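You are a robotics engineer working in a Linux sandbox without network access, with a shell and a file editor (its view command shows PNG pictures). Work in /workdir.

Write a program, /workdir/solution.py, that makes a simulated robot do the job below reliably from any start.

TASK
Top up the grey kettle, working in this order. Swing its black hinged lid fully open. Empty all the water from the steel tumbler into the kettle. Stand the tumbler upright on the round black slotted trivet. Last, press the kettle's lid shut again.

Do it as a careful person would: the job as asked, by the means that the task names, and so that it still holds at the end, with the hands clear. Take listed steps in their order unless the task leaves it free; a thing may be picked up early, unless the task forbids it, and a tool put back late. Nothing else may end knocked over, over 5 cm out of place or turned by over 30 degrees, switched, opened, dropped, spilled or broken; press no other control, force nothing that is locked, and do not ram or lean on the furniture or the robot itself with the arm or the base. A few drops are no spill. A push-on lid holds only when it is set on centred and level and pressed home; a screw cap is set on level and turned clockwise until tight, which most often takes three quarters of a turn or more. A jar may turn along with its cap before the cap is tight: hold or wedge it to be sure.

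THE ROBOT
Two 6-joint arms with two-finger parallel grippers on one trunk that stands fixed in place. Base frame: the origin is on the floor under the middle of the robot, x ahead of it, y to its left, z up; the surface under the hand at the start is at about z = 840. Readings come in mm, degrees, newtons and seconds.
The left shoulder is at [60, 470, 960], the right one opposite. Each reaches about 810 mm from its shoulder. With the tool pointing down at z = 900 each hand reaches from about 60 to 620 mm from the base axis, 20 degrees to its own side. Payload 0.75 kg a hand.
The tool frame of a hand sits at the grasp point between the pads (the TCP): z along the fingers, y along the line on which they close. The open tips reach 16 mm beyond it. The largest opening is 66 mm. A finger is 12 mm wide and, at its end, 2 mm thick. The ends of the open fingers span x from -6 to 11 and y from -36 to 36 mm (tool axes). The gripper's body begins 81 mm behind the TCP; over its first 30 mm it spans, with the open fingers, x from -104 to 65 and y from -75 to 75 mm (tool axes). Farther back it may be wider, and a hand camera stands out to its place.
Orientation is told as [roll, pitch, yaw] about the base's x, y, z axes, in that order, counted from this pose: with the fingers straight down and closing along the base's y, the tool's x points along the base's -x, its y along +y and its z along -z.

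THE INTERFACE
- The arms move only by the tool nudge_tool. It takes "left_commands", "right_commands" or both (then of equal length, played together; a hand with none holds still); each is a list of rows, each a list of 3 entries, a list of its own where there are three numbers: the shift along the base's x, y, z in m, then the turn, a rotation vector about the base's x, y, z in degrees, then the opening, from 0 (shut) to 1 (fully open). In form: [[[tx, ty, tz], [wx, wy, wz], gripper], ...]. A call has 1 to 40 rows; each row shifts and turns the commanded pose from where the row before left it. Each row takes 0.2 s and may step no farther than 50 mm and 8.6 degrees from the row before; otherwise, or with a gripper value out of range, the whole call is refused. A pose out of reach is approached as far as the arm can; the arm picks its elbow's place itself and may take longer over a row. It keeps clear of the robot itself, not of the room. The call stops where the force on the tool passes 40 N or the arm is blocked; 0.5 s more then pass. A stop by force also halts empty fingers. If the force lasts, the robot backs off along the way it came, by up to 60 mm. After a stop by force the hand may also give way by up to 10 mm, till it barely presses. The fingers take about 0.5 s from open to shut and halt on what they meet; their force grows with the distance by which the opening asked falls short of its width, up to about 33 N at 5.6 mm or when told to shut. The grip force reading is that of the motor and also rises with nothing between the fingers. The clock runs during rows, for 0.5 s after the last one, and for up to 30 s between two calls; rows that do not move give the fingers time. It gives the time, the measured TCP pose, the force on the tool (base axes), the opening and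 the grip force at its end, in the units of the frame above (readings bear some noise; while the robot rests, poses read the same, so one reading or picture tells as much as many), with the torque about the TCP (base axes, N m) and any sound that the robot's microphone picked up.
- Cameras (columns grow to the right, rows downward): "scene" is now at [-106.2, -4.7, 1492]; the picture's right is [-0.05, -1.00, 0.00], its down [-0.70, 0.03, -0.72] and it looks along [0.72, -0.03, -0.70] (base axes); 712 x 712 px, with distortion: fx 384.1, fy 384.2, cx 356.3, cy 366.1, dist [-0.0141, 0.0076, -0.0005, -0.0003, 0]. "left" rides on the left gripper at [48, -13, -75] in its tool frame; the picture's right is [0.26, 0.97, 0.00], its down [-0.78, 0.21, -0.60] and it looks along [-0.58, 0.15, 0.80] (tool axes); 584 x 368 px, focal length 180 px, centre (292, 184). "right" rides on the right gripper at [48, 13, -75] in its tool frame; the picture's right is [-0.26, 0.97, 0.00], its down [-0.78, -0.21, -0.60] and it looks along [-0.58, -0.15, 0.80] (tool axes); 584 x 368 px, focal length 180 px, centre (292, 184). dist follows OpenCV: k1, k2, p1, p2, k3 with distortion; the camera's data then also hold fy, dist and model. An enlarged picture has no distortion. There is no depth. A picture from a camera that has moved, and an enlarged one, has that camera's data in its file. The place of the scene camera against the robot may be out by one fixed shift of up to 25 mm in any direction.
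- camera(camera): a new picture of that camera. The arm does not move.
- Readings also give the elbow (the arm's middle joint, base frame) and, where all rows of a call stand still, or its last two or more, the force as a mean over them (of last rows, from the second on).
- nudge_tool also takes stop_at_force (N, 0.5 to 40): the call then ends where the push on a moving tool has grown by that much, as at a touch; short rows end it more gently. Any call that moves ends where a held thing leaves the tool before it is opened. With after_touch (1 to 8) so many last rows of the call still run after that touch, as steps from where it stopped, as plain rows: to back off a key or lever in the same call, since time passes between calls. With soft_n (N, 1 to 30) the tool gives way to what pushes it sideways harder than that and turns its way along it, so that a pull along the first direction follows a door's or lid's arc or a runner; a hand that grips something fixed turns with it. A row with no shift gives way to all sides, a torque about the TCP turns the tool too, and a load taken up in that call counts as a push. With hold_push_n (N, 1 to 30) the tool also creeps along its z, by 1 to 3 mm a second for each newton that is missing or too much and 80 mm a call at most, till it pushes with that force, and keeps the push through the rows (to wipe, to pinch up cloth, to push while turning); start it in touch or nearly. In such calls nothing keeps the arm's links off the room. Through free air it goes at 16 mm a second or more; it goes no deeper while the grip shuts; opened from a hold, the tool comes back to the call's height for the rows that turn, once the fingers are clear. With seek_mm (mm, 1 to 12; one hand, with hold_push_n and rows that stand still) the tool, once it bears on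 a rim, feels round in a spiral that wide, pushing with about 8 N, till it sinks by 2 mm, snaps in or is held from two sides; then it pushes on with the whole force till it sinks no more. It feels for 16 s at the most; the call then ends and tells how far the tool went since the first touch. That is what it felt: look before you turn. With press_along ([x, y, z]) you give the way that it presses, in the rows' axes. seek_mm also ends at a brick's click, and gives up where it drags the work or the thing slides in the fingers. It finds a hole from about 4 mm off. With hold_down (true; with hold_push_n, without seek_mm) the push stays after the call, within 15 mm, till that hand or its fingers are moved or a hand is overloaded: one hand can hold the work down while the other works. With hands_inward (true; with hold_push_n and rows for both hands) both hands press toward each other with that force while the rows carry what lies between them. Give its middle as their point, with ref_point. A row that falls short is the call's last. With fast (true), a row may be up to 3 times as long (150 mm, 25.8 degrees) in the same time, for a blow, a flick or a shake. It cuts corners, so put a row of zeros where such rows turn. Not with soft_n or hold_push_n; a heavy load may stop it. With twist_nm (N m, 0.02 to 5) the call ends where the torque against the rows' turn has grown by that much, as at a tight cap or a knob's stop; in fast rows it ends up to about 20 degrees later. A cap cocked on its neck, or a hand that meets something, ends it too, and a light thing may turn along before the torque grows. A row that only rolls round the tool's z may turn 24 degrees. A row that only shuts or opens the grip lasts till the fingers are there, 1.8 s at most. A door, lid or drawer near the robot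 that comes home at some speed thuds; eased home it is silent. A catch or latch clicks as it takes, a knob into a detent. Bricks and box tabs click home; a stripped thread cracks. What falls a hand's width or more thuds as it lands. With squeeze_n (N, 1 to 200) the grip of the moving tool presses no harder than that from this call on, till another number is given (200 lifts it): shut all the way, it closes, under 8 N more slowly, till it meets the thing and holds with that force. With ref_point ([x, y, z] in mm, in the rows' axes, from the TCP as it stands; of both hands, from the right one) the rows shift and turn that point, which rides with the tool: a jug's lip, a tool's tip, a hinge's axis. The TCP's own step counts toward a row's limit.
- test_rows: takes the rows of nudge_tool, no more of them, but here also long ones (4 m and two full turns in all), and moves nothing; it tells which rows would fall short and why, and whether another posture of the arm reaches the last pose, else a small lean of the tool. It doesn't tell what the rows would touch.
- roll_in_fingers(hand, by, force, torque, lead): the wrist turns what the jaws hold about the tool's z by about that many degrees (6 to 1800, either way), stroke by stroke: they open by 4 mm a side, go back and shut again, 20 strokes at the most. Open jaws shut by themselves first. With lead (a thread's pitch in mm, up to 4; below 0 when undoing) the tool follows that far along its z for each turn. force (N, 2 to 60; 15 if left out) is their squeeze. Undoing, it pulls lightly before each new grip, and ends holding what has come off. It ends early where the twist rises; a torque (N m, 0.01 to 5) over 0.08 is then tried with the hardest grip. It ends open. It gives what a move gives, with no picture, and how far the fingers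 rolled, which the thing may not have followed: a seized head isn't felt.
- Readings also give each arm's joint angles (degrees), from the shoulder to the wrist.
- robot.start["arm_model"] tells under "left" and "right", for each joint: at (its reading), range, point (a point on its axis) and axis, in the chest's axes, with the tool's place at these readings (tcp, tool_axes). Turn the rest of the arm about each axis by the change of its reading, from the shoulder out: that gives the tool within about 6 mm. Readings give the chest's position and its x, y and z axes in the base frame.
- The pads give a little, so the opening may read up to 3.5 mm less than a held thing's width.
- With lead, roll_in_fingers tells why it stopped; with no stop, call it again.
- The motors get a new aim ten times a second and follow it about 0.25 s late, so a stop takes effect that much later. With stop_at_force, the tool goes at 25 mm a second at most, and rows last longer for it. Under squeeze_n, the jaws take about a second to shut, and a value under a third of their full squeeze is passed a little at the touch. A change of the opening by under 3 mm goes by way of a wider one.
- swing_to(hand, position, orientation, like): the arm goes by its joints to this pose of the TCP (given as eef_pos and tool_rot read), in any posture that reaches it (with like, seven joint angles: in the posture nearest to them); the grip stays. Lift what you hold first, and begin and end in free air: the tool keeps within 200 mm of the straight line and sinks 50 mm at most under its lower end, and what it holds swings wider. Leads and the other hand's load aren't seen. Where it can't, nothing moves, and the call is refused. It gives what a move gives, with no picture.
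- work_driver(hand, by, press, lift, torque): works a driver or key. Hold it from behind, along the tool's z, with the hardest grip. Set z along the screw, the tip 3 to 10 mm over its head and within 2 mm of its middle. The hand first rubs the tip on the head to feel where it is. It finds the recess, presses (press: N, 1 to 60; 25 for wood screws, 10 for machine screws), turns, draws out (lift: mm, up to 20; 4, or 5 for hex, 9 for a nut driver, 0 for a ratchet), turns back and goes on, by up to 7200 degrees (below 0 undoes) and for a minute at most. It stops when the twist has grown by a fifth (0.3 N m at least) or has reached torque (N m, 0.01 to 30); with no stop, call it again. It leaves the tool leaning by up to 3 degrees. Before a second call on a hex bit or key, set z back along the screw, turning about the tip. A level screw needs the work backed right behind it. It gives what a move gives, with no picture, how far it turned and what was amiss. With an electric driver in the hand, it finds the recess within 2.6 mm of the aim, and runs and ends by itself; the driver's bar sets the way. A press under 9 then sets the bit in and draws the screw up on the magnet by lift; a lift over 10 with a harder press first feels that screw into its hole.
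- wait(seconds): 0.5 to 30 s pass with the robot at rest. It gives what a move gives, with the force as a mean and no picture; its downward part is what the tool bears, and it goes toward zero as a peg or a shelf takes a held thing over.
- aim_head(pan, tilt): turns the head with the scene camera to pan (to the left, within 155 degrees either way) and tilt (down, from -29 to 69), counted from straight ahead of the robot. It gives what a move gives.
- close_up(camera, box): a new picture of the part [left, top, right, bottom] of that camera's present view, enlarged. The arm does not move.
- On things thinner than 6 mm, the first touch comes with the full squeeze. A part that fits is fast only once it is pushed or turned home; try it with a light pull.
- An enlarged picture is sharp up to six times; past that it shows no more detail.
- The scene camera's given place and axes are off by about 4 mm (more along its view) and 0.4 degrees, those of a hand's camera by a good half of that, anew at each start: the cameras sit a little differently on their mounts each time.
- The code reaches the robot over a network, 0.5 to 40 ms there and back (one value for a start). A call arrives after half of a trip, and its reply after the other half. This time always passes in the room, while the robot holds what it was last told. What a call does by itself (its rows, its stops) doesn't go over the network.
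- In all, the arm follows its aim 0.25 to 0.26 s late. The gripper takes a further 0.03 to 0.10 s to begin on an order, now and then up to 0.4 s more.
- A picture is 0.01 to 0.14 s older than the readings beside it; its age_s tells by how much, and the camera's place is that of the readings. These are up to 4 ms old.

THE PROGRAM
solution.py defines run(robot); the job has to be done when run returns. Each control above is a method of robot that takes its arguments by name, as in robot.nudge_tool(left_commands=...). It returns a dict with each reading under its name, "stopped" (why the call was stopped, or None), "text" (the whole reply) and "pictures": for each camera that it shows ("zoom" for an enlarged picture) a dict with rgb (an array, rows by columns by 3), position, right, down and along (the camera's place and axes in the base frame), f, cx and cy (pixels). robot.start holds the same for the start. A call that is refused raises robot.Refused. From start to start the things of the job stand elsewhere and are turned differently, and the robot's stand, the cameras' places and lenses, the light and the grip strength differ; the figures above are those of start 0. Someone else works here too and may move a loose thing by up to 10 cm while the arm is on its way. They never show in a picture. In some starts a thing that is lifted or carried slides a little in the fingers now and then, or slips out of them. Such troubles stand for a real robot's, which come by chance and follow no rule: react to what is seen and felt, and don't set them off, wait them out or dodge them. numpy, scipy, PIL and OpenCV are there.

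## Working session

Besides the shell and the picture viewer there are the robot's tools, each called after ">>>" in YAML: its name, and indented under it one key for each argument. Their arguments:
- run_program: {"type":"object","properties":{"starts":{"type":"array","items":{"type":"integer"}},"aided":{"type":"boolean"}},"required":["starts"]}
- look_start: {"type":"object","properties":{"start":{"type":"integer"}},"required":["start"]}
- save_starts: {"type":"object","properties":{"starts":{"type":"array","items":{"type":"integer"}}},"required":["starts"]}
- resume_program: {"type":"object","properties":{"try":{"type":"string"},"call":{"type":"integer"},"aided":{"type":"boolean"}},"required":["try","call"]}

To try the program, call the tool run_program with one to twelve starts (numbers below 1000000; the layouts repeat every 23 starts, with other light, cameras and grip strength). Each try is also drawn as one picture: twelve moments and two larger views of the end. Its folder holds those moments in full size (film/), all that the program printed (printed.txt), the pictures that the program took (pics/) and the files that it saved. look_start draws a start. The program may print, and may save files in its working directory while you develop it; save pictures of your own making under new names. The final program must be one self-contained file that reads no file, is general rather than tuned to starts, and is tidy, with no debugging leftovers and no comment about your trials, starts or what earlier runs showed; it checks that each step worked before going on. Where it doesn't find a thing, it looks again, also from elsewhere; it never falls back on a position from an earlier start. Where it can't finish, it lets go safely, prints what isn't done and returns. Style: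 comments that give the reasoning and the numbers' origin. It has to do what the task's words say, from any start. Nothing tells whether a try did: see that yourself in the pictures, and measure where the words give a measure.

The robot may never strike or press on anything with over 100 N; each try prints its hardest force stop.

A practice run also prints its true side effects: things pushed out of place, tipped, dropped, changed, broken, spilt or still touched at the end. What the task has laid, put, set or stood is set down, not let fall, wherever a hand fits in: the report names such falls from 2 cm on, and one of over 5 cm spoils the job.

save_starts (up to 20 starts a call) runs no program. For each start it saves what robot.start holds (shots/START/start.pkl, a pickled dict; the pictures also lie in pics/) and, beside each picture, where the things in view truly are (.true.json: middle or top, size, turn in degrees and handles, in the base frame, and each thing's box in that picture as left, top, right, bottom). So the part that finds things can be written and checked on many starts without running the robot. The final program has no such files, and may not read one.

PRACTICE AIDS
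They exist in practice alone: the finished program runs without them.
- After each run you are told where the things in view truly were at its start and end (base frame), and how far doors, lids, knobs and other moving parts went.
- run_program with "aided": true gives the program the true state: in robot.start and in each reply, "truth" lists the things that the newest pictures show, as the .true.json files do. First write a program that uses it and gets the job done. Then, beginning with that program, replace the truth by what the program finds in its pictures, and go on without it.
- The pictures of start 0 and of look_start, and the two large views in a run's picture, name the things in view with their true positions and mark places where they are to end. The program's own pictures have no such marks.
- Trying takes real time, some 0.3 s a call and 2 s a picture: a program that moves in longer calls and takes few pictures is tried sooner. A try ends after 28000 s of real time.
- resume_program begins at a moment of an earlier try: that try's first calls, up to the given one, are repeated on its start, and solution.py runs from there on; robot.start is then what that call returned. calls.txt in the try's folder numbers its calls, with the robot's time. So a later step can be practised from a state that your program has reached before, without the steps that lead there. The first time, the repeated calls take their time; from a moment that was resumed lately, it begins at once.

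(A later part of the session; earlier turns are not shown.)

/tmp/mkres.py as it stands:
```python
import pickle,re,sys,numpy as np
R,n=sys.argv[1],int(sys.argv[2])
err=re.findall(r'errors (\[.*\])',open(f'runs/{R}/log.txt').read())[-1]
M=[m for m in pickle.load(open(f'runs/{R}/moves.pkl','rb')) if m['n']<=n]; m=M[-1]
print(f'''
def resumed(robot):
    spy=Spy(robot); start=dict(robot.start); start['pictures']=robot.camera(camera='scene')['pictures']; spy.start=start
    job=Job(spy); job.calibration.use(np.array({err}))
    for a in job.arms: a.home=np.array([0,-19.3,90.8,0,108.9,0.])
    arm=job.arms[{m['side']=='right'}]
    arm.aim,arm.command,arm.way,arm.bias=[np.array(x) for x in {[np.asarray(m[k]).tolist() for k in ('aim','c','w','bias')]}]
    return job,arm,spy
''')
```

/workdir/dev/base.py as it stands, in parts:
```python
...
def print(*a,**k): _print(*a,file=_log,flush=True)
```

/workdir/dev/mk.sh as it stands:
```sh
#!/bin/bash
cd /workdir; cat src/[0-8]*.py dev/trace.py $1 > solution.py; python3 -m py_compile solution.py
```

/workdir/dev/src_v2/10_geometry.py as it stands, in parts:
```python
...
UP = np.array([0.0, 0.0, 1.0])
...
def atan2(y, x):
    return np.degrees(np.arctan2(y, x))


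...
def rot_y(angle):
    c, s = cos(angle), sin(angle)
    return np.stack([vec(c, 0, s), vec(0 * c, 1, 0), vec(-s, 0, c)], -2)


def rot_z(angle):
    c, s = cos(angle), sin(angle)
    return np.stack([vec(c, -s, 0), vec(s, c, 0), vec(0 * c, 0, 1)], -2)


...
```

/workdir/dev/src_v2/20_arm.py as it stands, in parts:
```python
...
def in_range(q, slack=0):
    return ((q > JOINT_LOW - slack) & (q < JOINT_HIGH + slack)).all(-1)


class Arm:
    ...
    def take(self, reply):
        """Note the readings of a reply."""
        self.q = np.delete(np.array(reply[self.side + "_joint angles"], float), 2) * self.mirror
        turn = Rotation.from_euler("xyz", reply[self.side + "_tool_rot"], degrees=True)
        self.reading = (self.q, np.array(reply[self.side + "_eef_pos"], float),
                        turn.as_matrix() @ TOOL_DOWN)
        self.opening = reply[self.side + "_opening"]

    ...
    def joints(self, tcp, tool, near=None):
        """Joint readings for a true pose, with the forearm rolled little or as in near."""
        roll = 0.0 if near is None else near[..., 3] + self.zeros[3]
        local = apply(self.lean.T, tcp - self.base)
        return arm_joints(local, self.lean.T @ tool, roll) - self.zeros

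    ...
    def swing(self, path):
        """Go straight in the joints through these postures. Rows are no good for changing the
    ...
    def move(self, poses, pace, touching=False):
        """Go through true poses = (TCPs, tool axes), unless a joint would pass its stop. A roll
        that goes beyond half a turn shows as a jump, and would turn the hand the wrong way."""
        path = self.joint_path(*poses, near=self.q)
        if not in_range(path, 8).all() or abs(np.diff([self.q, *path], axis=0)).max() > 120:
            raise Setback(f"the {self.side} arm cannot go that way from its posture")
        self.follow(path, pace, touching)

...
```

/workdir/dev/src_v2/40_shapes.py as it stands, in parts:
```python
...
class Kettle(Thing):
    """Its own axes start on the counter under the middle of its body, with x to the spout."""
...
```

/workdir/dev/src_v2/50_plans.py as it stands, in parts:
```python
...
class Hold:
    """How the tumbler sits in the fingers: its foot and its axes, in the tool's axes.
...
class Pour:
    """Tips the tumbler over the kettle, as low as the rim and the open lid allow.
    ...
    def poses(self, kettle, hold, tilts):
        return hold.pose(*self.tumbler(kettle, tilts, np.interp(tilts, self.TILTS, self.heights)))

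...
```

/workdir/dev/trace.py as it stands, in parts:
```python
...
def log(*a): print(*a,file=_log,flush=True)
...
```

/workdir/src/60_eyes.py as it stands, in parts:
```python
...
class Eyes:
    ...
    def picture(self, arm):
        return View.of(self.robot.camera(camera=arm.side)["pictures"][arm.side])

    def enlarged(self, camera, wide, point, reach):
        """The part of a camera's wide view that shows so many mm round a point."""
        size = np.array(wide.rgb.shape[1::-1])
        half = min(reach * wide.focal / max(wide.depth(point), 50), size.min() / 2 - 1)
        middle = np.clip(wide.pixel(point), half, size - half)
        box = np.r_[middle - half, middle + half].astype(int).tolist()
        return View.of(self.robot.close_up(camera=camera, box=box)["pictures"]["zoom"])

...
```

```bash
cd /workdir; cat src/60_eyes.py; sed -n 175,260p src/40_shapes.py
```

```text
# ------------------------------------------------------------------ eyes

class Edges:
    """The way in which edges run at each pixel of a view, to match outlines against.

    Only an edge's direction counts, not its contrast, which varies with the light and with
    what the steel mirrors. The counter's speckles run every way and add up to nothing.
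    """

    def __init__(self, view, solids):
        self.view = view
        log = np.log(cv2.GaussianBlur(view.rgb.astype(np.float32), (0, 0), 1.0) + 12)
        # Brightness and greenness: the black things differ from the counter mostly in tint.
        dy, dx = np.gradient(log @ np.float32([[1 / 3, -1], [1 / 3, 2], [1 / 3, -1]]), axis=(0, 1))
        xx, yy, xy = [(a * b).sum(2) for a, b in ((dx, dx), (dy, dy), (dx, dy))]
        free = np.ones(xx.shape, np.float32)
        for points in solids:
            corners = view.pixel(points[view.depth(points) > 5]).astype(np.int32)
            if len(corners):
                cv2.fillConvexPoly(free, cv2.convexHull(corners), 0)
        # Cosine and sine of twice the direction; they fade out at the grain's 4 % a pixel.
        strength = xx + yy + 0.04 ** 2
        field = np.dstack([(yy - xx) / strength * free, -2 * xy / strength * free, free])
        self.blurred = functools.cache(lambda blur: cv2.GaussianBlur(field, (0, 0), blur))

    def match(self, curves, blur):
        """How many pieces of an outline lie on edges, and how many are in view. With the edges
        blurred by some mm, a rough guess matches too."""
        pixels = [self.view.pixel(curve) for curve in curves]
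        middle = np.concatenate([p[..., 1:, :] + p[..., :-1, :] for p in pixels], -2) / 2 - 0.5
        dx, dy = np.nan_to_num(np.concatenate([np.diff(p, axis=-2) for p in pixels], -2)).T
        scale = self.view.focal / max(np.median(self.view.depth(curves[0])), 50)
        found = cv2.remap(self.blurred(round(max(blur * scale, 0.7), 1)),
                          np.nan_to_num(middle, nan=-9).astype(np.float32).reshape(-1, len(dx), 2),
                          None, cv2.INTER_LINEAR).reshape(middle.shape[:-1] + (3,)).T
        along = found[0] * (dx ** 2 - dy ** 2) + found[1] * 2 * dx * dy
        return (along / (dx ** 2 + dy ** 2 + 1e-9)).sum(0), found[2].sum(0)

    def score(self, thing, blur, rough=False):
        return self.match(thing.outline(self.view.position, rough), blur)[0]

    def quality(self, thing):
        """The share of the outline in view that lies on edges; None if too little is in view."""
        curves = thing.outline(self.view.position)
        matched, in_view = self.match(curves, 0.6)
        whole = np.isfinite(np.vstack(curves)[:, 0]).sum()
        return matched / in_view if in_view > 0.27 * whole else None

    def fitted(self, thing, rough=False):
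        """The thing shifted along the counter to where it matches best, within some 20 mm."""
        def score(shifts, blur):
            return self.score(thing.shifted(*shifts), blur, rough)

        shifts = np.array(choices(*[np.arange(-21, 22, 1.5)] * 2))
        return thing.shifted(*refine(score, shifts[:, score(shifts, 1).argmax()], (0.7, 0.3)))

    def grain(self, points):
        """How far the edges at a 2-d array of points all run one way, from 0 to 1."""
        total = self.view.sample(self.blurred(2.0), points).sum((0, 1))
        return norm(total[:2]) / max(total[2], 1)


def refine(score, guess, sizes=(3, 1.5, 0.7, 0.3)):
    """Climb to the best score(guesses, blur) near a guess, in ever finer steps. A degree moves
    the outlines by about a millimetre, so all numbers take the same steps."""
    steps = np.array(choices(*[[0, -1, 1]] * len(guess)))
    for size in sizes:
        for _ in range(6):
            index = score(guess[:, None] + size * steps, max(size, 0.6)).argmax()
            guess = guess + size * steps[:, index]
            if index == 0:
                break
    return guess


class Eyes:
    def __init__(self, robot, arms, calibration):
        self.robot, self.arms, self.calibration = robot, arms, calibration
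        self.scene = View.of(robot.start["pictures"]["scene"])

    # -- pictures

    def picture(self, arm):
        return View.of(self.robot.camera(camera=arm.side)["pictures"][arm.side])

    def enlarged(self, camera, wide, point, reach):
        """The part of a camera's wide view that shows so many mm round a point."""
        size = np.array(wide.rgb.shape[1::-1])
        half = min(reach * wide.focal / max(wide.depth(point), 50), size.min() / 2 - 1)
        middle = np.clip(wide.pixel(point), half, size - half)
        box = np.r_[middle - half, middle + half].astype(int).tolist()
        return View.of(self.robot.close_up(camera=camera, box=box)["pictures"]["zoom"])

    def counter(self):
        """Sharp pictures of the counter within the arms' reach, from the camera as it is told."""
        return [self.enlarged("scene", self.scene, vec(450, y, COUNTER), 330) for y in (250, -250)]

    def edges(self, told, owner=None, hidden=()):
        """The edges in a picture of the scene camera, or of the owner's hand camera, but for
        what the arms and the hidden things cover."""
        solids = [thing.hull() for thing in hidden]
        for arm in self.arms:
            elbow, wrist, tcp, tool = arm.links(arm.q)
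            parts = fingers(arm.opening) + ([] if arm is owner else HAND_PARTS)
            solids += [placed(part * [1.1, 1.05, 1], tcp, tool) for part in parts]
            if arm is not owner:
                joint = box_points(*[(-35, 35)] * 3, 100)
                solids += [np.vstack([elbow + joint, end + joint]) for end in (wrist, arm.base)]
        return Edges(owner.true_view(told, owner.reading) if owner
                     else told.moved(self.calibration.errors[:6]), solids)

    def held(self):
        return [arm.hold.tumbler(*arm.pose()) for arm in self.arms if arm.hold]

    # -- things

    def find(self, make, hidden, last=None, owner=None):
        """Look for a thing with the scene camera or the owner's hand camera. Gives it or None.

        make(x, y) gives the thing sought at a place. A close look goes to where it was last
        seen, and then to the places that match best all over the arms' reach.
        """
        camera, wide = (owner.side, self.picture(owner)) if owner else ("scene", self.scene)

        def places():
            if last:
                yield last.place[:2]
            whole = wide if owner else self.enlarged(camera, wide, vec(470, -40, 900), 520)
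            whole = self.edges(whole, owner, hidden)
            xs, ys = np.arange(190.0, 740, 5), np.arange(-520.0, 500, 5)
            scores = np.array([whole.score(make(x, ys), 2.5, rough=True) for x in xs])
            for _ in range(6):
                i, j = np.unravel_index(scores.argmax(), scores.shape)
                scores[max(i - 6, 0):i + 7, max(j - 6, 0):j + 7] = -np.inf
                yield xs[i], ys[j]

        winner, highest = None, make(0, 0).GOOD
        for thing in itertools.starmap(make, places()):
            edges = self.edges(self.enlarged(camera, wide, *thing.window()), owner, hidden)
            thing, quality = self.examine(edges, edges.fitted(thing, rough=True))
            if quality > highest:
                winner, highest = thing, quality
            if highest > thing.GOOD + 0.1:
                break
        return winner

    def examine(self, edges, thing):
        """Look closely at a thing that is about here. Gives it and how well it matches."""
        # Bowls and pots have rims like the trivet's. Their grain is near 0.1; slats give over 0.3.
        if isinstance(thing, Trivet) and edges.grain(thing.slats()) < 0.2:
            return thing, 0
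        if isinstance(thing, Kettle):
            thing = self.turn_kettle(edges, *thing.place[:2])
        return thing, edges.quality(thing) or 0

    def turn_kettle(self, edges, x, y):
        """Find the heading and the lid's angle of a kettle that stands about here."""
        def score(guesses, blur):
            return edges.score(Kettle(*guesses), blur)

        # The lid rests only shut or beyond 75 degrees; from anywhere between it falls shut.
        fits = []
        for lid in (1, Kettle.OPEN - 2):
            guesses = np.array(choices([x], [y], np.arange(0, 360, 4), [lid]))
            # Edges run side by side here, so a fit may catch on a wrong one: several are tried.
            fits += [refine(score, guesses[:, i], sizes) for i in np.argsort(-score(guesses, 2))[:2]
                     for sizes in ((3, 1.5, 0.7, 0.3), (1.2, 0.7, 0.3))]
        # An open lid has the longer outline, of which some ten pieces match by chance.
        return Kettle(*max(fits, key=lambda fit: score(fit, 0.6) - 10 * (fit[3] > 20)))

    def gauge(self, kettle):
        """Set the scene camera's height roughly, by how large the kettle looks. To the camera,
        a kettle that seems to float by some mm is the same as hanging that much lower itself."""
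        edges = self.edges(self.enlarged("scene", self.scene, *kettle.window()))
        ray = kettle.window()[0] - edges.view.position
        fits = [edges.fitted(kettle.shifted(*z * ray / ray[2])) for z in range(-24, 25, 4)]
        floating = max(fits, key=lambda fit: edges.score(fit, 0.6)).place[2] - COUNTER
        self.calibration.errors[2] -= floating

    def follow(self, thing, arm=None):
        """A thing as it is seen now, or None if it is not where it was.

        The scene camera tells, unless an arm is in its way. This arm's own camera shares the
        errors of its hand, in height too, so it has the last word where it sees the thing well.
        """
        far = self.edges(self.enlarged("scene", self.scene, *thing.window()), None, self.held())
        seen = far.fitted(thing)
        quality = far.quality(seen)
        if quality is not None:
            if quality < thing.GOOD:
                return None
            thing = seen
        if arm:
            near = self.edges(self.picture(arm), arm)
            # The small cost of a shift holds the thing in place where its outline tells little.
            seen = thing.shifted(*refine(lambda shift, blur: near.score(thing.shifted(*shift), blur)
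                                         - 0.1 * norm(shift.T) ** 2, np.zeros(3)))
            close_quality = near.quality(seen)
            if close_quality is not None and close_quality > 0.5:
                return seen
            if close_quality is not None and close_quality < (0.25 if quality else thing.GOOD):
                return None
        return thing

    def in_hand(self, arm):
        """How the tumbler sits in the fingers now. It can slide between the pads and swivel
        about the line on which they close. The hand hides much of it from the scene camera,
        and the hand camera sees only its lower end, so both pictures are matched at once."""
        pose, last = arm.pose(), arm.hold.numbers
        far = self.edges(self.enlarged("scene", self.scene, *arm.hold.tumbler(*pose).window()))
        near = Edges(arm.true_view(self.picture(arm), arm.reading), [])

        def score(guesses, blur, shifts=np.zeros(2)):
            tumbler = Hold(*guesses).tumbler(*pose)
            change = norm((guesses.T - last) * [1, 1, 1, 3])
            return (far.score(tumbler.shifted(*shifts), blur) + near.score(tumbler, blur)
                    - 0.2 * change - norm(shifts.T))

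        # The fits start from the last hold and from the four best matches that differ.
        guesses = last[:, None] + choices(*[np.arange(-by, by + 1, 3) for by in (18, 33, 24, 0)])
        scores, starts = score(guesses, 1.5), [last]
        for _ in range(4):
            starts.append(guesses[:, scores.argmax()])
            scores[norm(guesses.T - starts[-1]) < 7] = -np.inf
        fits = [refine(score, start, (1.5, 0.7, 0.3)) for start in starts]
        # The hand may be some mm from where it is read. That shifts the tumbler in the scene
        # camera's picture alone, and must not pass for a slide along that camera's view.
        shifts = np.array(choices(*[np.arange(-6.0, 7)] * 2))
        hold = Hold(*max(fits + [last], key=lambda fit: score(fit, 0.6, shifts).max()))
        # In the hand camera, a true hold matches by 0.37 to 0.6 and a wrong one by about 0.3.
        tumbler = hold.tumbler(*pose)
        if (near.quality(tumbler) or 0) > 0.33 or (far.quality(tumbler) or 0) > 0.42:
            return hold
        # Too little of it shows. It tapers, so a long slide shows in the opening as well, which
        # reads 3.5 mm under its width and gives the height to about 10 mm.
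        felt = np.interp((arm.opening + 3.5) / 2, *Tumbler.PROFILE.T[::-1])
        return Hold(last[0], felt, *last[2:]) if felt > last[1] + 10 else arm.hold
                  shown(rise > -0.3, self.KNOB + arc(11.3, 0, 21))]
        # Seen from the side, the near half of its skirt shows, and the skyline of its dome.
        for curve in edge(52.8, 37.6, self.LID_UNDER):
            near = (curve * toward)[..., :2].sum(-1) > 0
            curves.append(shown((rise < 0) | ((rise < 0.4) & near), curve))
        dome = np.array([self.LID_RADIUS, self.LID_RADIUS, self.LID_TOP - self.LID_EDGE])
        turn = rot_z(atan2(toward[..., 1], toward[..., 0]))
        turn = turn @ rot_y(-atan2(rise / dome[2], norm(toward[..., :2]) / dome[0]) - 90)
        skyline = middle + dome * apply(turn, arc(1, 0, 25, -80, 80))
        curves.append(shown((abs(rise - 0.1) < 0.2) & (skyline[..., 0] < self.LID_FRONT), skyline))
        return [self.HINGE + (curve - self.HINGE) @ rot_y(self.lid) for curve in curves]


class Tumbler(Thing):
    HEIGHT, RIM_RADIUS = 95.0, 38.0
    PROFILE = np.array([[1, 26.2], [83, 33.4], [HEIGHT, RIM_RADIUS]])   # height and radius

    def __init__(self, x, y, z=COUNTER, axes=np.eye(3)):
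        self.place, self.axes = vec(x, y, z), axes

    @classmethod
    def radius(cls, height):
        return np.interp(height, *cls.PROFILE.T)

    @classmethod
    def points(cls):
        return np.vstack([arc(cls.radius(z), z, 17)[1:] for z in (0, 25, 50, 75, cls.HEIGHT)])

    def hull(self):
        return placed(self.points() * [1.2, 1.2, 1], self.place, self.axes)

    def window(self):
        return self.place + 50 * self.axes[:, 2], 130

    def distance(self, points):
        p = points - self.place
        return to_prism(norm(p[..., :2]) - self.radius(p[..., 2]), p[..., 2] - self.HEIGHT)

    def outline(self, eye, rough=False):
        eye = apply(inv(self.axes), eye - self.place)
        sides, facing = cone_sides(eye, *self.PROFILE[:2], 18)
        # The far half of an end shows only from beyond that end.
        whole = [facing[0], facing[0] + 360]
        rim = np.where(eye[..., 2] > self.HEIGHT, whole, facing)
        foot = np.where(eye[..., 2] < 0, whole, facing)
        curves = sides + [arc(self.RIM_RADIUS, self.HEIGHT, 48, *rim), arc(25.8, 1, 20, *foot)]
        return [placed(curve, self.place, self.axes) for curve in curves]


class Trivet(Thing):
    HEIGHT, RADIUS = 18.0, 90.0
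    GOOD = 0.43                             # its slats give a ring beside the true one about 0.35

    def __init__(self, x, y):
        self.place = vec(x, y, COUNTER)

    def hull(self):
        return self.place + np.vstack([arc(self.RADIUS + 10, z, 24) for z in (0, self.HEIGHT)])

    def window(self):
        return self.place, 140

    def slats(self):
        return self.place + np.array([arc(radius, self.HEIGHT, 40) for radius in range(20, 75, 5)])

    def level(self, x, y):
        """The height of what a tumbler stands on at this place."""
        on_it = np.hypot(x - self.place[0], y - self.place[1]) < self.RADIUS
        return COUNTER + self.HEIGHT * on_it

    def distance(self, points):
        p = points - self.place
        return to_prism(norm(p[..., :2]) - self.RADIUS, p[..., 2] - self.HEIGHT)

    def outline(self, eye, rough=False):
        """The outer and the inner edge of its ring."""
        return [self.place[..., None, :] + edge for edge in (arc(89.2, 17, 73), arc(82, 18, 73))]
```

```bash
cd /workdir; ls dev; ls /tmp/*.py 2>/dev/null; cat dev/pours.py; cat dev/wet.py; cat runs/052_start2318/printed.txt; tail -30 runs/052_start2318/solution.py | head -5; grep -n "errors" runs/052_start2318/log.txt; ls runs | grep -E "2318|start18$|start41$|start64$|start87$|start110$|938|1168|500015|500038"
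```

```text
R.pkl
a.png
a0.png
a1.png
base.py
bund.py
bund2.py
c1.py
c2.py
c3.py
c4.py
c5.py
c6.py
c7.py
c8.py
c9.py
collect.py
data.py
devkit.py
e1.py
e10.py
e2.py
e3.py
e4.py
e5.py
e6.py
e7.py
e8.py
e9.py
endk.py
f1.py
f2.py
f3.py
f4.py
final_v1.py
final_v2.py
final_v3.py
g1.py
g2.py
g3.py
g4.py
g5.py
g6.py
g7.py
g8.py
geo.py
h1.py
h2.py
h3.py
h4.py
h5.py
h6.py
i1.py
i3.py
i4.py
inject.py
k1.py
k2.py
k3.py
k4.py
last_full.py
layouts.py
lint.py
m0.png
m1.png
mk.sh
mont.py
o1.txt
o2.txt
o3.txt
off.py
p1.py
p2.py
p3.py
p4.py
p5.py
p6.py
p7.py
p8.py
p9.py
post.py
postures.npy
pours.py
reg.py
reg2.py
s1.py
s2.py
s3.py
show.sh
src_v1
src_v2
stub.py
sub.py
t1.py
t2.py
t3.py
t4.py
t5.py
t6.py
trace.py
v1.py
w1.py
wet.py
/tmp/e1.py
/tmp/e2.py
/tmp/e3.py
/tmp/e4.py
/tmp/e5.py
/tmp/e6.py
/tmp/e7.py
/tmp/e8.py
/tmp/ed.py
/tmp/i2.py
/tmp/mkres.py
/tmp/tidy.py
/tmp/v2.py
/tmp/x.py
import sys,glob,os,re
sys.path.insert(0,'/workdir/dev'); from mont import mont
import cv2
pours=[];ends=[]
for d in sorted(glob.glob(f'runs/{sys.argv[1]}_start*')):
    calls=[l.split() for l in open(d+'/calls.txt') if re.match(r'\d+ ',l)]
    kinds=[c[3] for c in calls]
    pics=sorted(glob.glob(d+'/pics/*_zoom.png'),key=lambda f:int(os.path.basename(f).split('_')[0]))
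    last_wait=max(i for i,k in enumerate(kinds) if k=='wait')
    n=kinds[:last_wait].count('close_up')
    assert len(pics)==kinds.count('close_up'),(d,len(pics),kinds.count('close_up'))
    pours.append(pics[n]); ends+= [pics[-3],pics[-1]]
mont(pours,'/tmp/pours.png',4,400); mont(ends,'/tmp/ends.png',6,270)
# the counter round the kettle's foot, first against last look
import sys,glob,json,cv2,numpy as np
sys.path.insert(0,'/workdir/dev'); from endk import lastk
tiles=[]
for R in sorted(sum([glob.glob(f'/workdir/runs/{p}_*') for p in sys.argv[1:]],[])):
    fs=sorted(glob.glob(R+'/pics/*_zoom.png')); J={f:json.load(open(f[:-3]+'json')) for f in fs}
    last=lastk(R)[0]
    same=[f for f in fs if abs(J[f]['f']/J[last]['f']-1)<.03 and np.dot(J[f]['along'],J[last]['along'])>.9995 and abs(J[f]['cx']-J[last]['cx'])<40 and abs(J[f]['cy']-J[last]['cy'])<40]
    first=[f for f in same if int(f[-12:-9])>100][0]
    a,b=[cv2.imread(f).astype(np.float32) for f in (first,last)]
    b=cv2.resize(b,a.shape[1::-1])
    g=lambda x:cv2.cvtColor(x,cv2.COLOR_BGR2GRAY)
    W=np.eye(2,3,dtype=np.float32); s,_=cv2.phaseCorrelate(g(a),g(b)); W[:,2]=s
    try: _,W=cv2.findTransformECC(g(a),g(b),W,cv2.MOTION_AFFINE,(3,30,1e-4),None,5)
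    except cv2.error: pass
    b=cv2.warpAffine(b,W,a.shape[1::-1],flags=cv2.INTER_LINEAR+cv2.WARP_INVERSE_MAP,borderMode=cv2.BORDER_REPLICATE)
    d=cv2.GaussianBlur(g(b)*g(a).mean()/g(b).mean()-g(a),(0,0),1.5)
    t=b.copy(); t[abs(d)>9]=0.35*t[abs(d)>9]+0.65*np.array([0,0,255])
    t=cv2.resize(t.astype(np.uint8),(265,265),interpolation=cv2.INTER_AREA); cv2.putText(t,R.split('/')[-1],(3,13),0,.45,(0,255,255),1); tiles.append(t)
tiles+=[0*tiles[0]]*(-len(tiles)%6)
cv2.imwrite('/tmp/wet.png',np.vstack([np.hstack(tiles[i:i+6]) for i in range(0,len(tiles),6)]))
Done.
Edges.grain=grain
_quality=Edges.quality
def quality(self,thing):
    q=_quality(self,thing); log('      q',type(thing).__name__,thing.place,None if q is None else round(float(q),2),'hand' if self.view.position[0]>0 else ''); return q
Edges.quality=quality
11:   errors [4.85, 5.73, -7.06, -0.3, 0.21, -0.49, -1.19, 0.15, -0.36, 2.56, -3.32, 0.83, 0.12, 0.16, -3.56, 2.33, 1.26, -1.54, 0.55, 2.56, -0.16, -0.13, 0.0, -1.34, -0.56, 0.18, 3.3, -0.28, 2.2, -0.09, 0.46, 2.78, -3.24, 1.9, 2.5, -0.25, -4.99, -0.24, -0.16, 0.07]
021_start18
025_start41
027_start64
029_start18
031_start938
033_start87
034_start87
036_start87
037_start87
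038_start87
039_start110
046_start1168
047_start500015
047_start500038
048_start500038
049_start500038
051_start2318
052_start2318
```

```bash
cd /workdir; cat src/10_geometry.py | sed -n 1,150p | grep -n "^def \|^class \|^[A-Z_]* =" ; python3 /tmp/mkres.py 052_start2318 158 > /tmp/res.py; cat /tmp/res.py; cat dev/off.py; cat dev/mont.py
```

```text
11:COUNTER = 840.0
12:UP = np.array([0.0, 0.0, 1.0])
13:SIDES = ("left", "right")
16:class Trouble(Exception):
20:class Setback(Trouble):
26:def sin(angle):
30:def cos(angle):
34:def atan2(y, x):
38:def acos(value):
42:def wrap(angle):
46:def norm(vectors):
50:def vec(x, y, z):
54:def rot_y(angle):
59:def rot_z(angle):
64:def rot(vector):
68:def rotvec(matrix):
72:def inv(matrix):
76:def apply(matrix, vectors):
80:def placed(points, origins, axes):
85:def arc(radius, z, count, start=0, end=360):
91:def finer(table, parts):
99:def choices(*options):
104:class View:

def resumed(robot):
    spy=Spy(robot); start=dict(robot.start); start['pictures']=robot.camera(camera='scene')['pictures']; spy.start=start
    job=Job(spy); job.calibration.use(np.array([4.85, 5.73, -7.06, -0.3, 0.21, -0.49, -1.19, 0.15, -0.36, 2.56, -3.32, 0.83, 0.12, 0.16, -3.56, 2.33, 1.26, -1.54, 0.55, 2.56, -0.16, -0.13, 0.0, -1.34, -0.56, 0.18, 3.3, -0.28, 2.2, -0.09, 0.46, 2.78, -3.24, 1.9, 2.5, -0.25, -4.99, -0.24, -0.16, 0.07]))
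    for a in job.arms: a.home=np.array([0,-19.3,90.8,0,108.9,0.])
    arm=job.arms[False]
    arm.aim,arm.command,arm.way,arm.bias=[np.array(x) for x in [[-36.21578302727127, 34.56453350904427, 39.478735257825136, 24.157580685397733, 41.19578124049648, 20.300816945137345], [-36.04213715992387, 31.438819715839458, 39.379952217617706, 24.456915810995532, 40.589649885612, 20.119154275037452], [1.0, -1.0, 1.0, 1.0, -1.0, -1.0], [0.10364586734740328, 0.0027880889147580135, 0.05921382830588673, 0.2493351255977984, -0.4061313548844822, -0.1316626700998917]]]
    return job,arm,spy

import sys,glob,pickle,time
sys.path.insert(0,'/workdir/dev')
from layouts import L
exec(''.join(open(f).read() for f in sorted(glob.glob('/workdir/src/[1-8]*.py'))))
np.set_printoptions(precision=1,suppress=True,linewidth=200)
class Fake:
    start=pickle.load(open('/workdir/shots/0/start.pkl','rb'))
arms=[Arm(Fake,s) for s in SIDES]
def lay(s):
    d=L[s]; y=d['yaw']; o=np.array(d['pivot'])-61.5*vec(cos(y),sin(y),0)
    return Kettle(o[0],o[1],y+180),Tumbler(*d['cup'][:2]),Trivet(*d['trivet'][:2])
import json
def loadview(f,err=np.zeros(6)):
    p=json.load(open(f.replace('.png','.json'))); p['rgb']=cv2.imread(f)[...,::-1].copy(); return View.of(p).moved(np.array(err,float))
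def chart(v,O,ex,ey,xr,yr,s=4,step=10,gain=1.5):
    xs=np.arange(xr[0],xr[1],1/s)+.5/s; ys=np.arange(yr[1],yr[0],-1/s)-.5/s
    X=np.array(O)+xs[None,:,None]*np.array(ex)+ys[:,None,None]*np.array(ey)
    im=v.sample(cv2.convertScaleAbs(v.rgb[...,::-1],alpha=gain),X)
    for x in range(-400,400,step):
        for y in range(-400,400,step):
            u,w=int((x-xr[0])*s),int((yr[1]-y)*s); big=x%50==0 and y%50==0
            cv2.circle(im,(u,w),2 if big else 1,(0,0,255) if big else (0,255,0),-1)
            if big: cv2.putText(im,f'{x},{y}',(u+3,w-3),0,.4,(0,255,255),1)
    return im
import sys,cv2,numpy as np
def mont(files,out,cols=3,w=600,label=True):
    ims=[]
    for f in files:
        im=cv2.imread(f) if isinstance(f,str) else f
        s=w/im.shape[1]; im=cv2.resize(im,None,fx=s,fy=s,interpolation=cv2.INTER_AREA if s<1 else cv2.INTER_CUBIC)
        if label and isinstance(f,str): cv2.putText(im,'/'.join(f.split('/')[-3::2]),(3,14),0,0.45,(0,255,255),1)
        ims.append(im)
    rows=[]
    for i in range(0,len(ims),cols):
        r=ims[i:i+cols]; h=max(a.shape[0] for a in r)
        row=np.zeros((h,w*cols,3),np.uint8)
        for j,a in enumerate(r): row[:a.shape[0],j*w:j*w+min(w,a.shape[1])]=a[:,:w]
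        rows.append(row)
    cv2.imwrite(out,np.vstack(rows))
if __name__=='__main__':
    mont(sys.argv[4:],sys.argv[1],int(sys.argv[2]),int(sys.argv[3]))
```

```bash
cd /workdir; cat > /tmp/exp1.py <<'EOF'

def watch(job,spy,point):
    """right hand camera looks at the point from the right side"""
    r=job.arms[1]
    best_=None
    cam=np.array([48,13,-75.]); look=np.array([-.58,-.15,.8])
    for pitch in range(0,90,5):
      for head in range(30,130,5):
        tool=rot_z(head)@rot_y(90+pitch)
        d=tool@look; 
        if not -0.55<d[2]<-0.25: continue
        tcp=point-d*290-tool@cam
        q=r.joints(tcp,tool)
        if in_range(q) and q[2]>50 and abs(q[4])>15:
            c=abs(atan2(d[1],d[0])-85)+abs(d[2]+.4)*100
            if best_ is None or c<best_[0]: best_=(c,q,tcp,d)
    log(best_)
    r.swing([best_[1]])
    return r
def run(robot):
    job,arm,spy=resumed(robot)
    job.kettle=Kettle(585.5,33.9,353.6,79.6)
    arm.hold=Hold(11.2,59,26.1,-0.1); arm.load=0.2; arm.grip=0
    pour=Pour(arm,-39.7,-129.7,0.0,np.array([0,18.,0]),np.array([198.0, 178.8, 159.6, 153.1, 153.1, 151.9, 155.7, 158.3, 157.1, 161.0, 164.0, 166.1]))
    r=watch(job,spy,job.kettle.place+230*UP)
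    def snap(tag):
        v=job.eyes.picture(r)
        z=job.eyes.enlarged('right',v,job.kettle.place+210*UP,230)
        cv2.imwrite(f'r_{tag}.png',z.rgb[...,::-1])
        z=job.eyes.enlarged('scene',job.eyes.scene,job.kettle.place+170*UP,260)
        cv2.imwrite(f's_{tag}.png',z.rgb[...,::-1])
    snap('045')
    T=[45,56,61,66,71,76,82,88,95,108]
    for a,b in zip(T,T[1:]):
        arm.move(pour.poses(job.kettle,arm.hold,np.linspace(a,b,6)),(6,1.6))
        snap(f'{b:03d}')
    arm.take(spy.wait(seconds=2)); snap('109')
    arm.move(pour.poses(job.kettle,arm.hold,np.linspace(108,45,12)),(14,4)); snap('110')
    arm.move(pour.poses(job.kettle,arm.hold,np.linspace(45,0,12)),(14,4)); snap('111')
EOF
cat /tmp/res.py /tmp/exp1.py > /tmp/extra.py; dev/mk.sh /tmp/extra.py; echo ok
```

```text
ok
```

>>> resume_program:
  try: "052_start2318"
  call: 158
  aided: true

```text
start 2318: the program ran to its end; ended at 239 s after 53 calls; force stops 0; side effects: spilled 5 ml or g; tumbler is still touched; something was spilt; picture: runs/053_start2318/film.png
truly, at the start (base frame, mm): kettle lid middle [574.0, 35.0, 1039.0], turned to -0.0 degrees (shut 0.0, open 82.0); steel tumbler middle [287.0, -67.0, 888.0], turned -156.0 degrees; kettle middle [546.0, 38.0, 938.0], turned 174.0 degrees; trivet top [460.0, -180.0, 858.0], turned -90.0 degrees; water bowl middle [620.0, 400.0, 872.0], turned -90.0 degrees; trivet middle [460.0, -180.0, 849.0], turned -90.0 degrees; small steel bowl middle [580.0, 650.0, 858.0], turned -90.0 degrees
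truly, at the end (base frame, mm): kettle lid middle [524.0, 40.0, 1096.0], turned to 81.8 degrees (shut 0.0, open 82.0); steel tumbler middle [578.0, 124.0, 1189.0], turned -134.0 degrees; kettle middle [546.0, 38.0, 938.0], turned 174.0 degrees; trivet top [460.0, -180.0, 858.0], turned -90.0 degrees; trivet middle [460.0, -180.0, 849.0], turned -90.0 degrees; idli middle [639.0, -209.0, 858.0]; kettle switch middle [532.0, 137.0, 862.0], turned to 0.0 degrees (shut 0.0, open 14.0); idli middle [708.0, -164.0, 858.0]; muslin cloth middle [694.0, -207.0, 854.0]; small idli plate middle [696.0, -221.0, 862.0], turned -90.0 degrees; idli middle [684.0, -278.0, 857.0]; idli middle [754.0, -233.0, 857.0]; water bowl middle [620.0, 400.0, 872.0], turned -90.0 degrees
truly, parts that move: kettle lid turns from 0 (shut) to 82 (open) degrees: -0 at the start, -0 to 82 on the way, 81.8 at the end; kettle switch turns from 0 (shut) to 14 (open) degrees: -0 at the start, -0 to -0 on the way, 0 at the end; top drawer slides from 0 (shut) to 465 (open) mm: 0 at the start, 0 to 0 on the way, 0 at the end; right burner knob turns from 0 (shut) to 170 (open) degrees: 0 at the start, 0 to 0 on the way, 0 at the end; gas cock turns from 0 (shut) to 90 (open) degrees: -0 at the start, -0 to -0 on the way, -0 at the end; second drawer slides from 0 (shut) to 465 (open) mm: 0 at the start, 0 to 0 on the way, 0 at the end
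```

```bash
cd /workdir; cp dev/final_v3.py solution.py; R=runs/053_start2318; ls $R; cat $R/log.txt | head; python3 dev/mont.py /tmp/r.png 4 420 $R/r_*.png; python3 dev/mont.py /tmp/s.png 4 420 $R/s_*.png
```

```text
calls.txt
film
film.png
log.txt
moves.pkl
pics
printed.txt
r_045.png
r_056.png
r_061.png
r_066.png
r_071.png
r_076.png
r_082.png
r_088.png
r_095.png
r_108.png
r_109.png
r_110.png
r_111.png
s_045.png
s_056.png
s_061.png
s_066.png
s_071.png
s_076.png
s_082.png
s_088.png
s_095.png
s_108.png
s_109.png
s_110.png
s_111.png
solution.py
(np.float64(31.85933352008451), array([ 32.3,  20.9,  55.1,  18.4,  76.7, -41.2]), array([ 492.4, -132.8, 1129.7]), array([ 0.5,  0.8, -0.3]))
```

View /tmp/r.png

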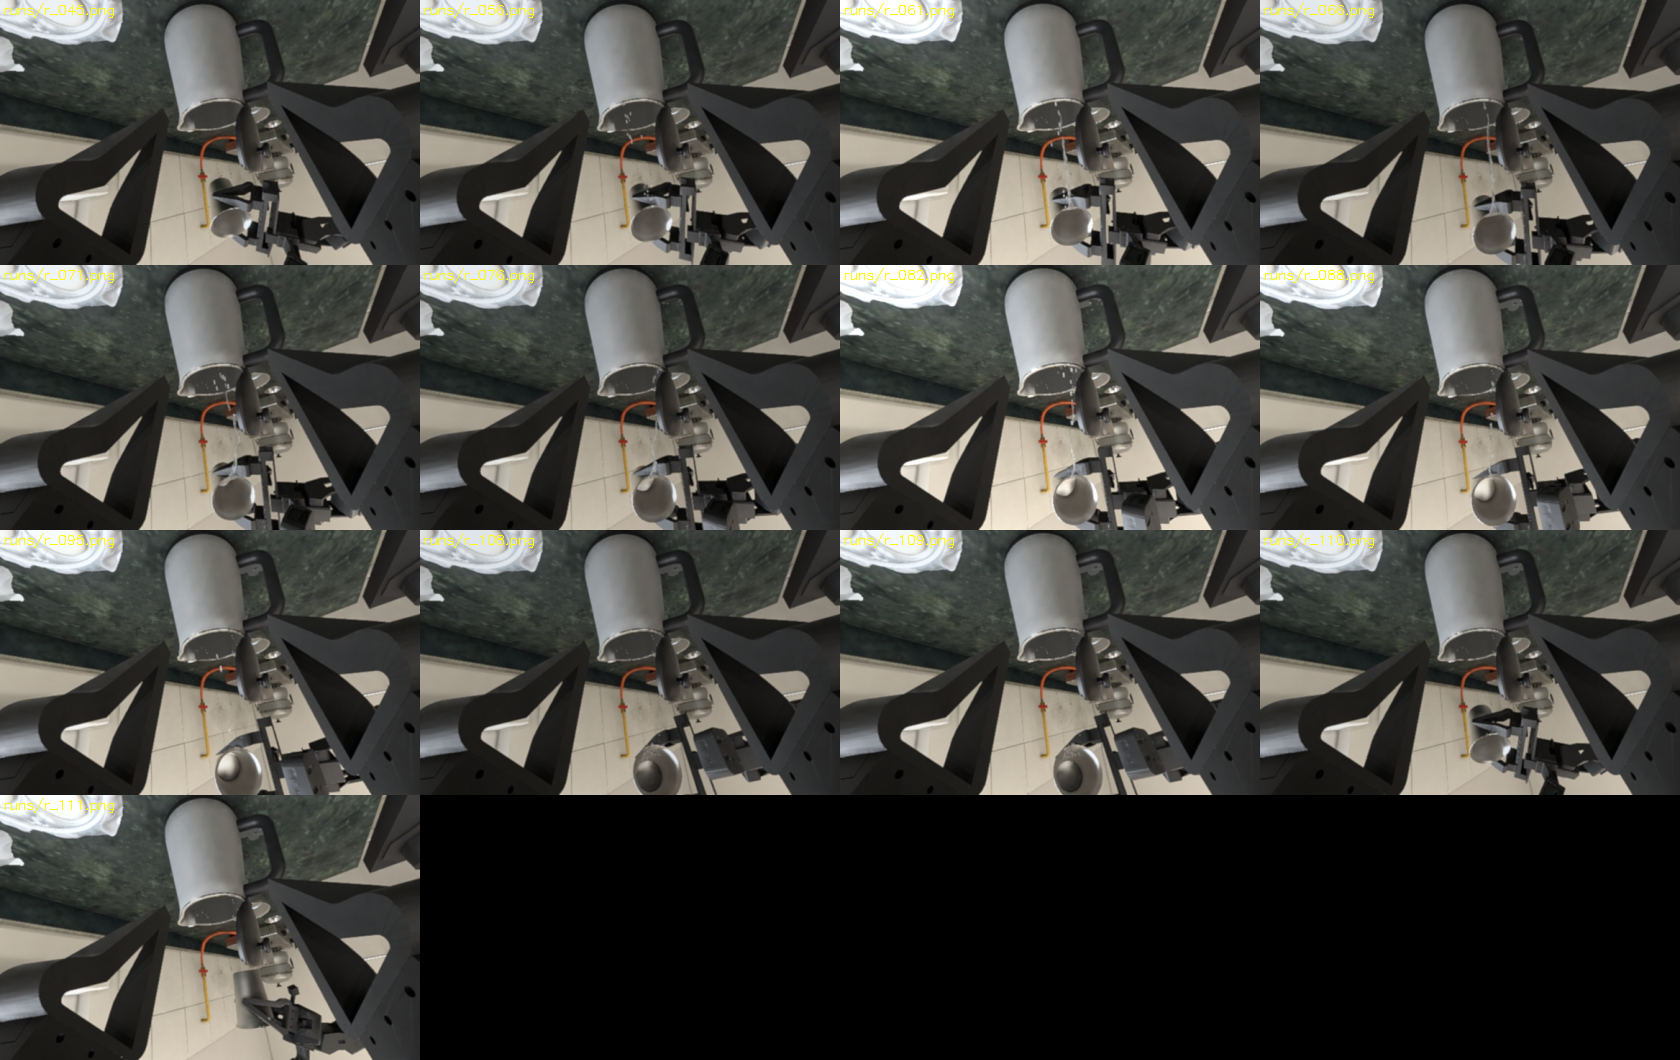

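View /tmp/s.png

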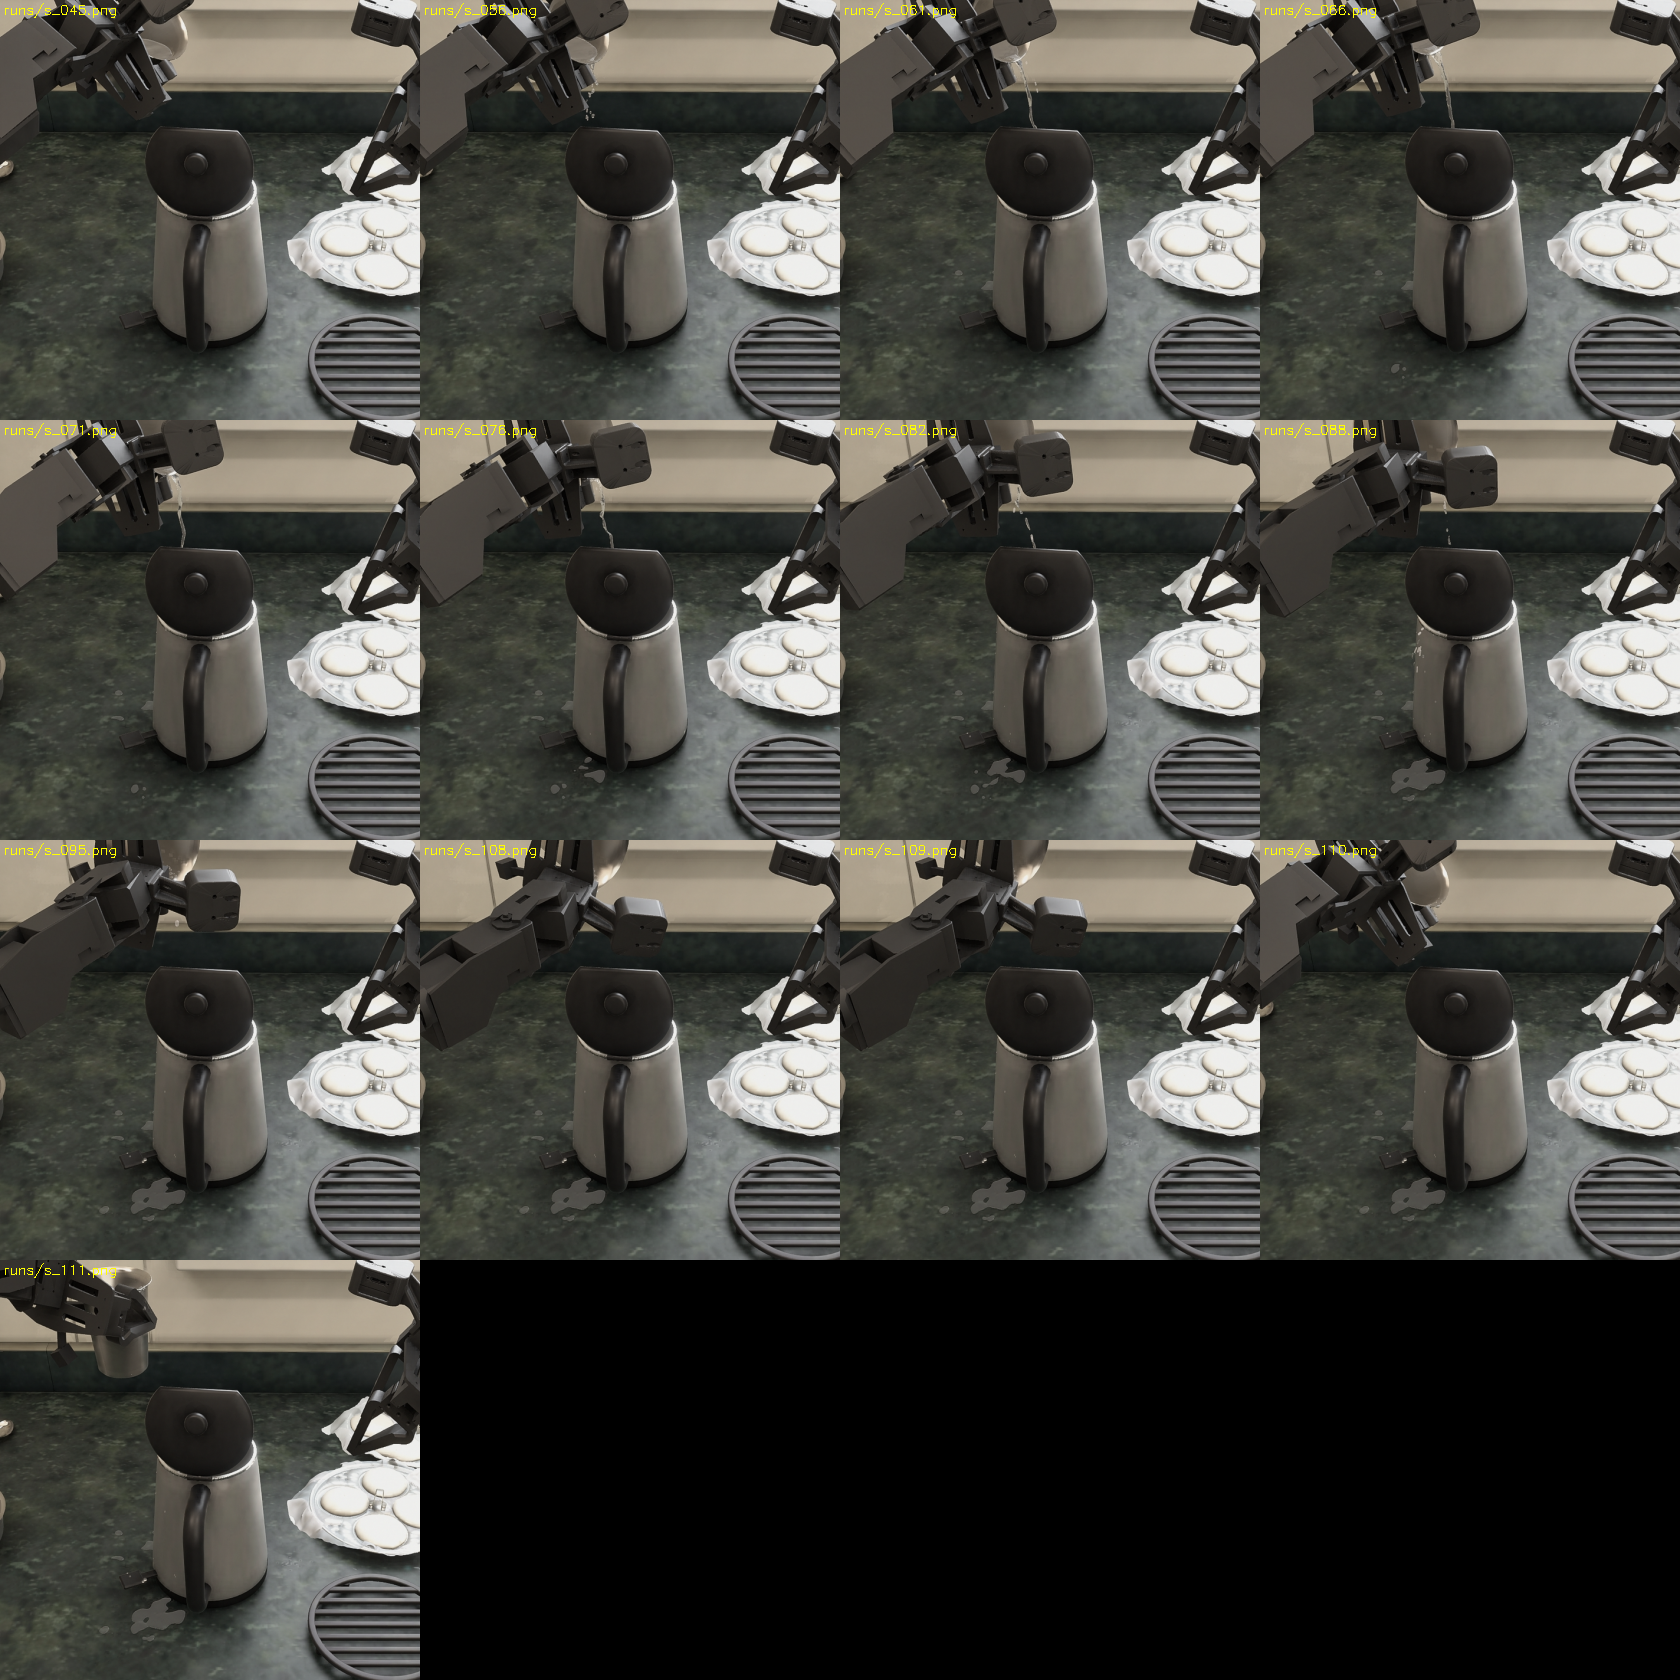

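```bash
cd /workdir; R=runs/053_start2318; python3 - <<'EOF'
import cv2,numpy as np,glob
R='runs/053_start2318'
ims=[]
for t in ['056','061','066','071','076','082','088','095']:
    im=cv2.imread(f'{R}/r_{t}.png'); h,w=im.shape[:2]
    c=im[int(h*.3):h,int(w*.38):int(w*.72)][::-1,::-1]
    c=cv2.resize(c,None,fx=400/c.shape[1],fy=400/c.shape[1],interpolation=cv2.INTER_CUBIC); c=np.ascontiguousarray(cv2.convertScaleAbs(c,alpha=1.3)); cv2.putText(c,t,(3,16),0,.6,(0,255,255),1); ims.append(c)
print(im.shape)
cv2.imwrite('/tmp/r.png',np.vstack([np.hstack(ims[:4]),np.hstack(ims[4:])]))
EOF
ls $R/pics | head -20
```

```text
(368, 584, 3)
188_scene.json
188_scene.png
190_right.json
190_right.png
191_zoom.json
191_zoom.png
192_zoom.json
192_zoom.png
194_right.json
194_right.png
195_zoom.json
195_zoom.png
196_zoom.json
196_zoom.png
198_right.json
198_right.png
199_zoom.json
199_zoom.png
200_zoom.json
200_zoom.png
```

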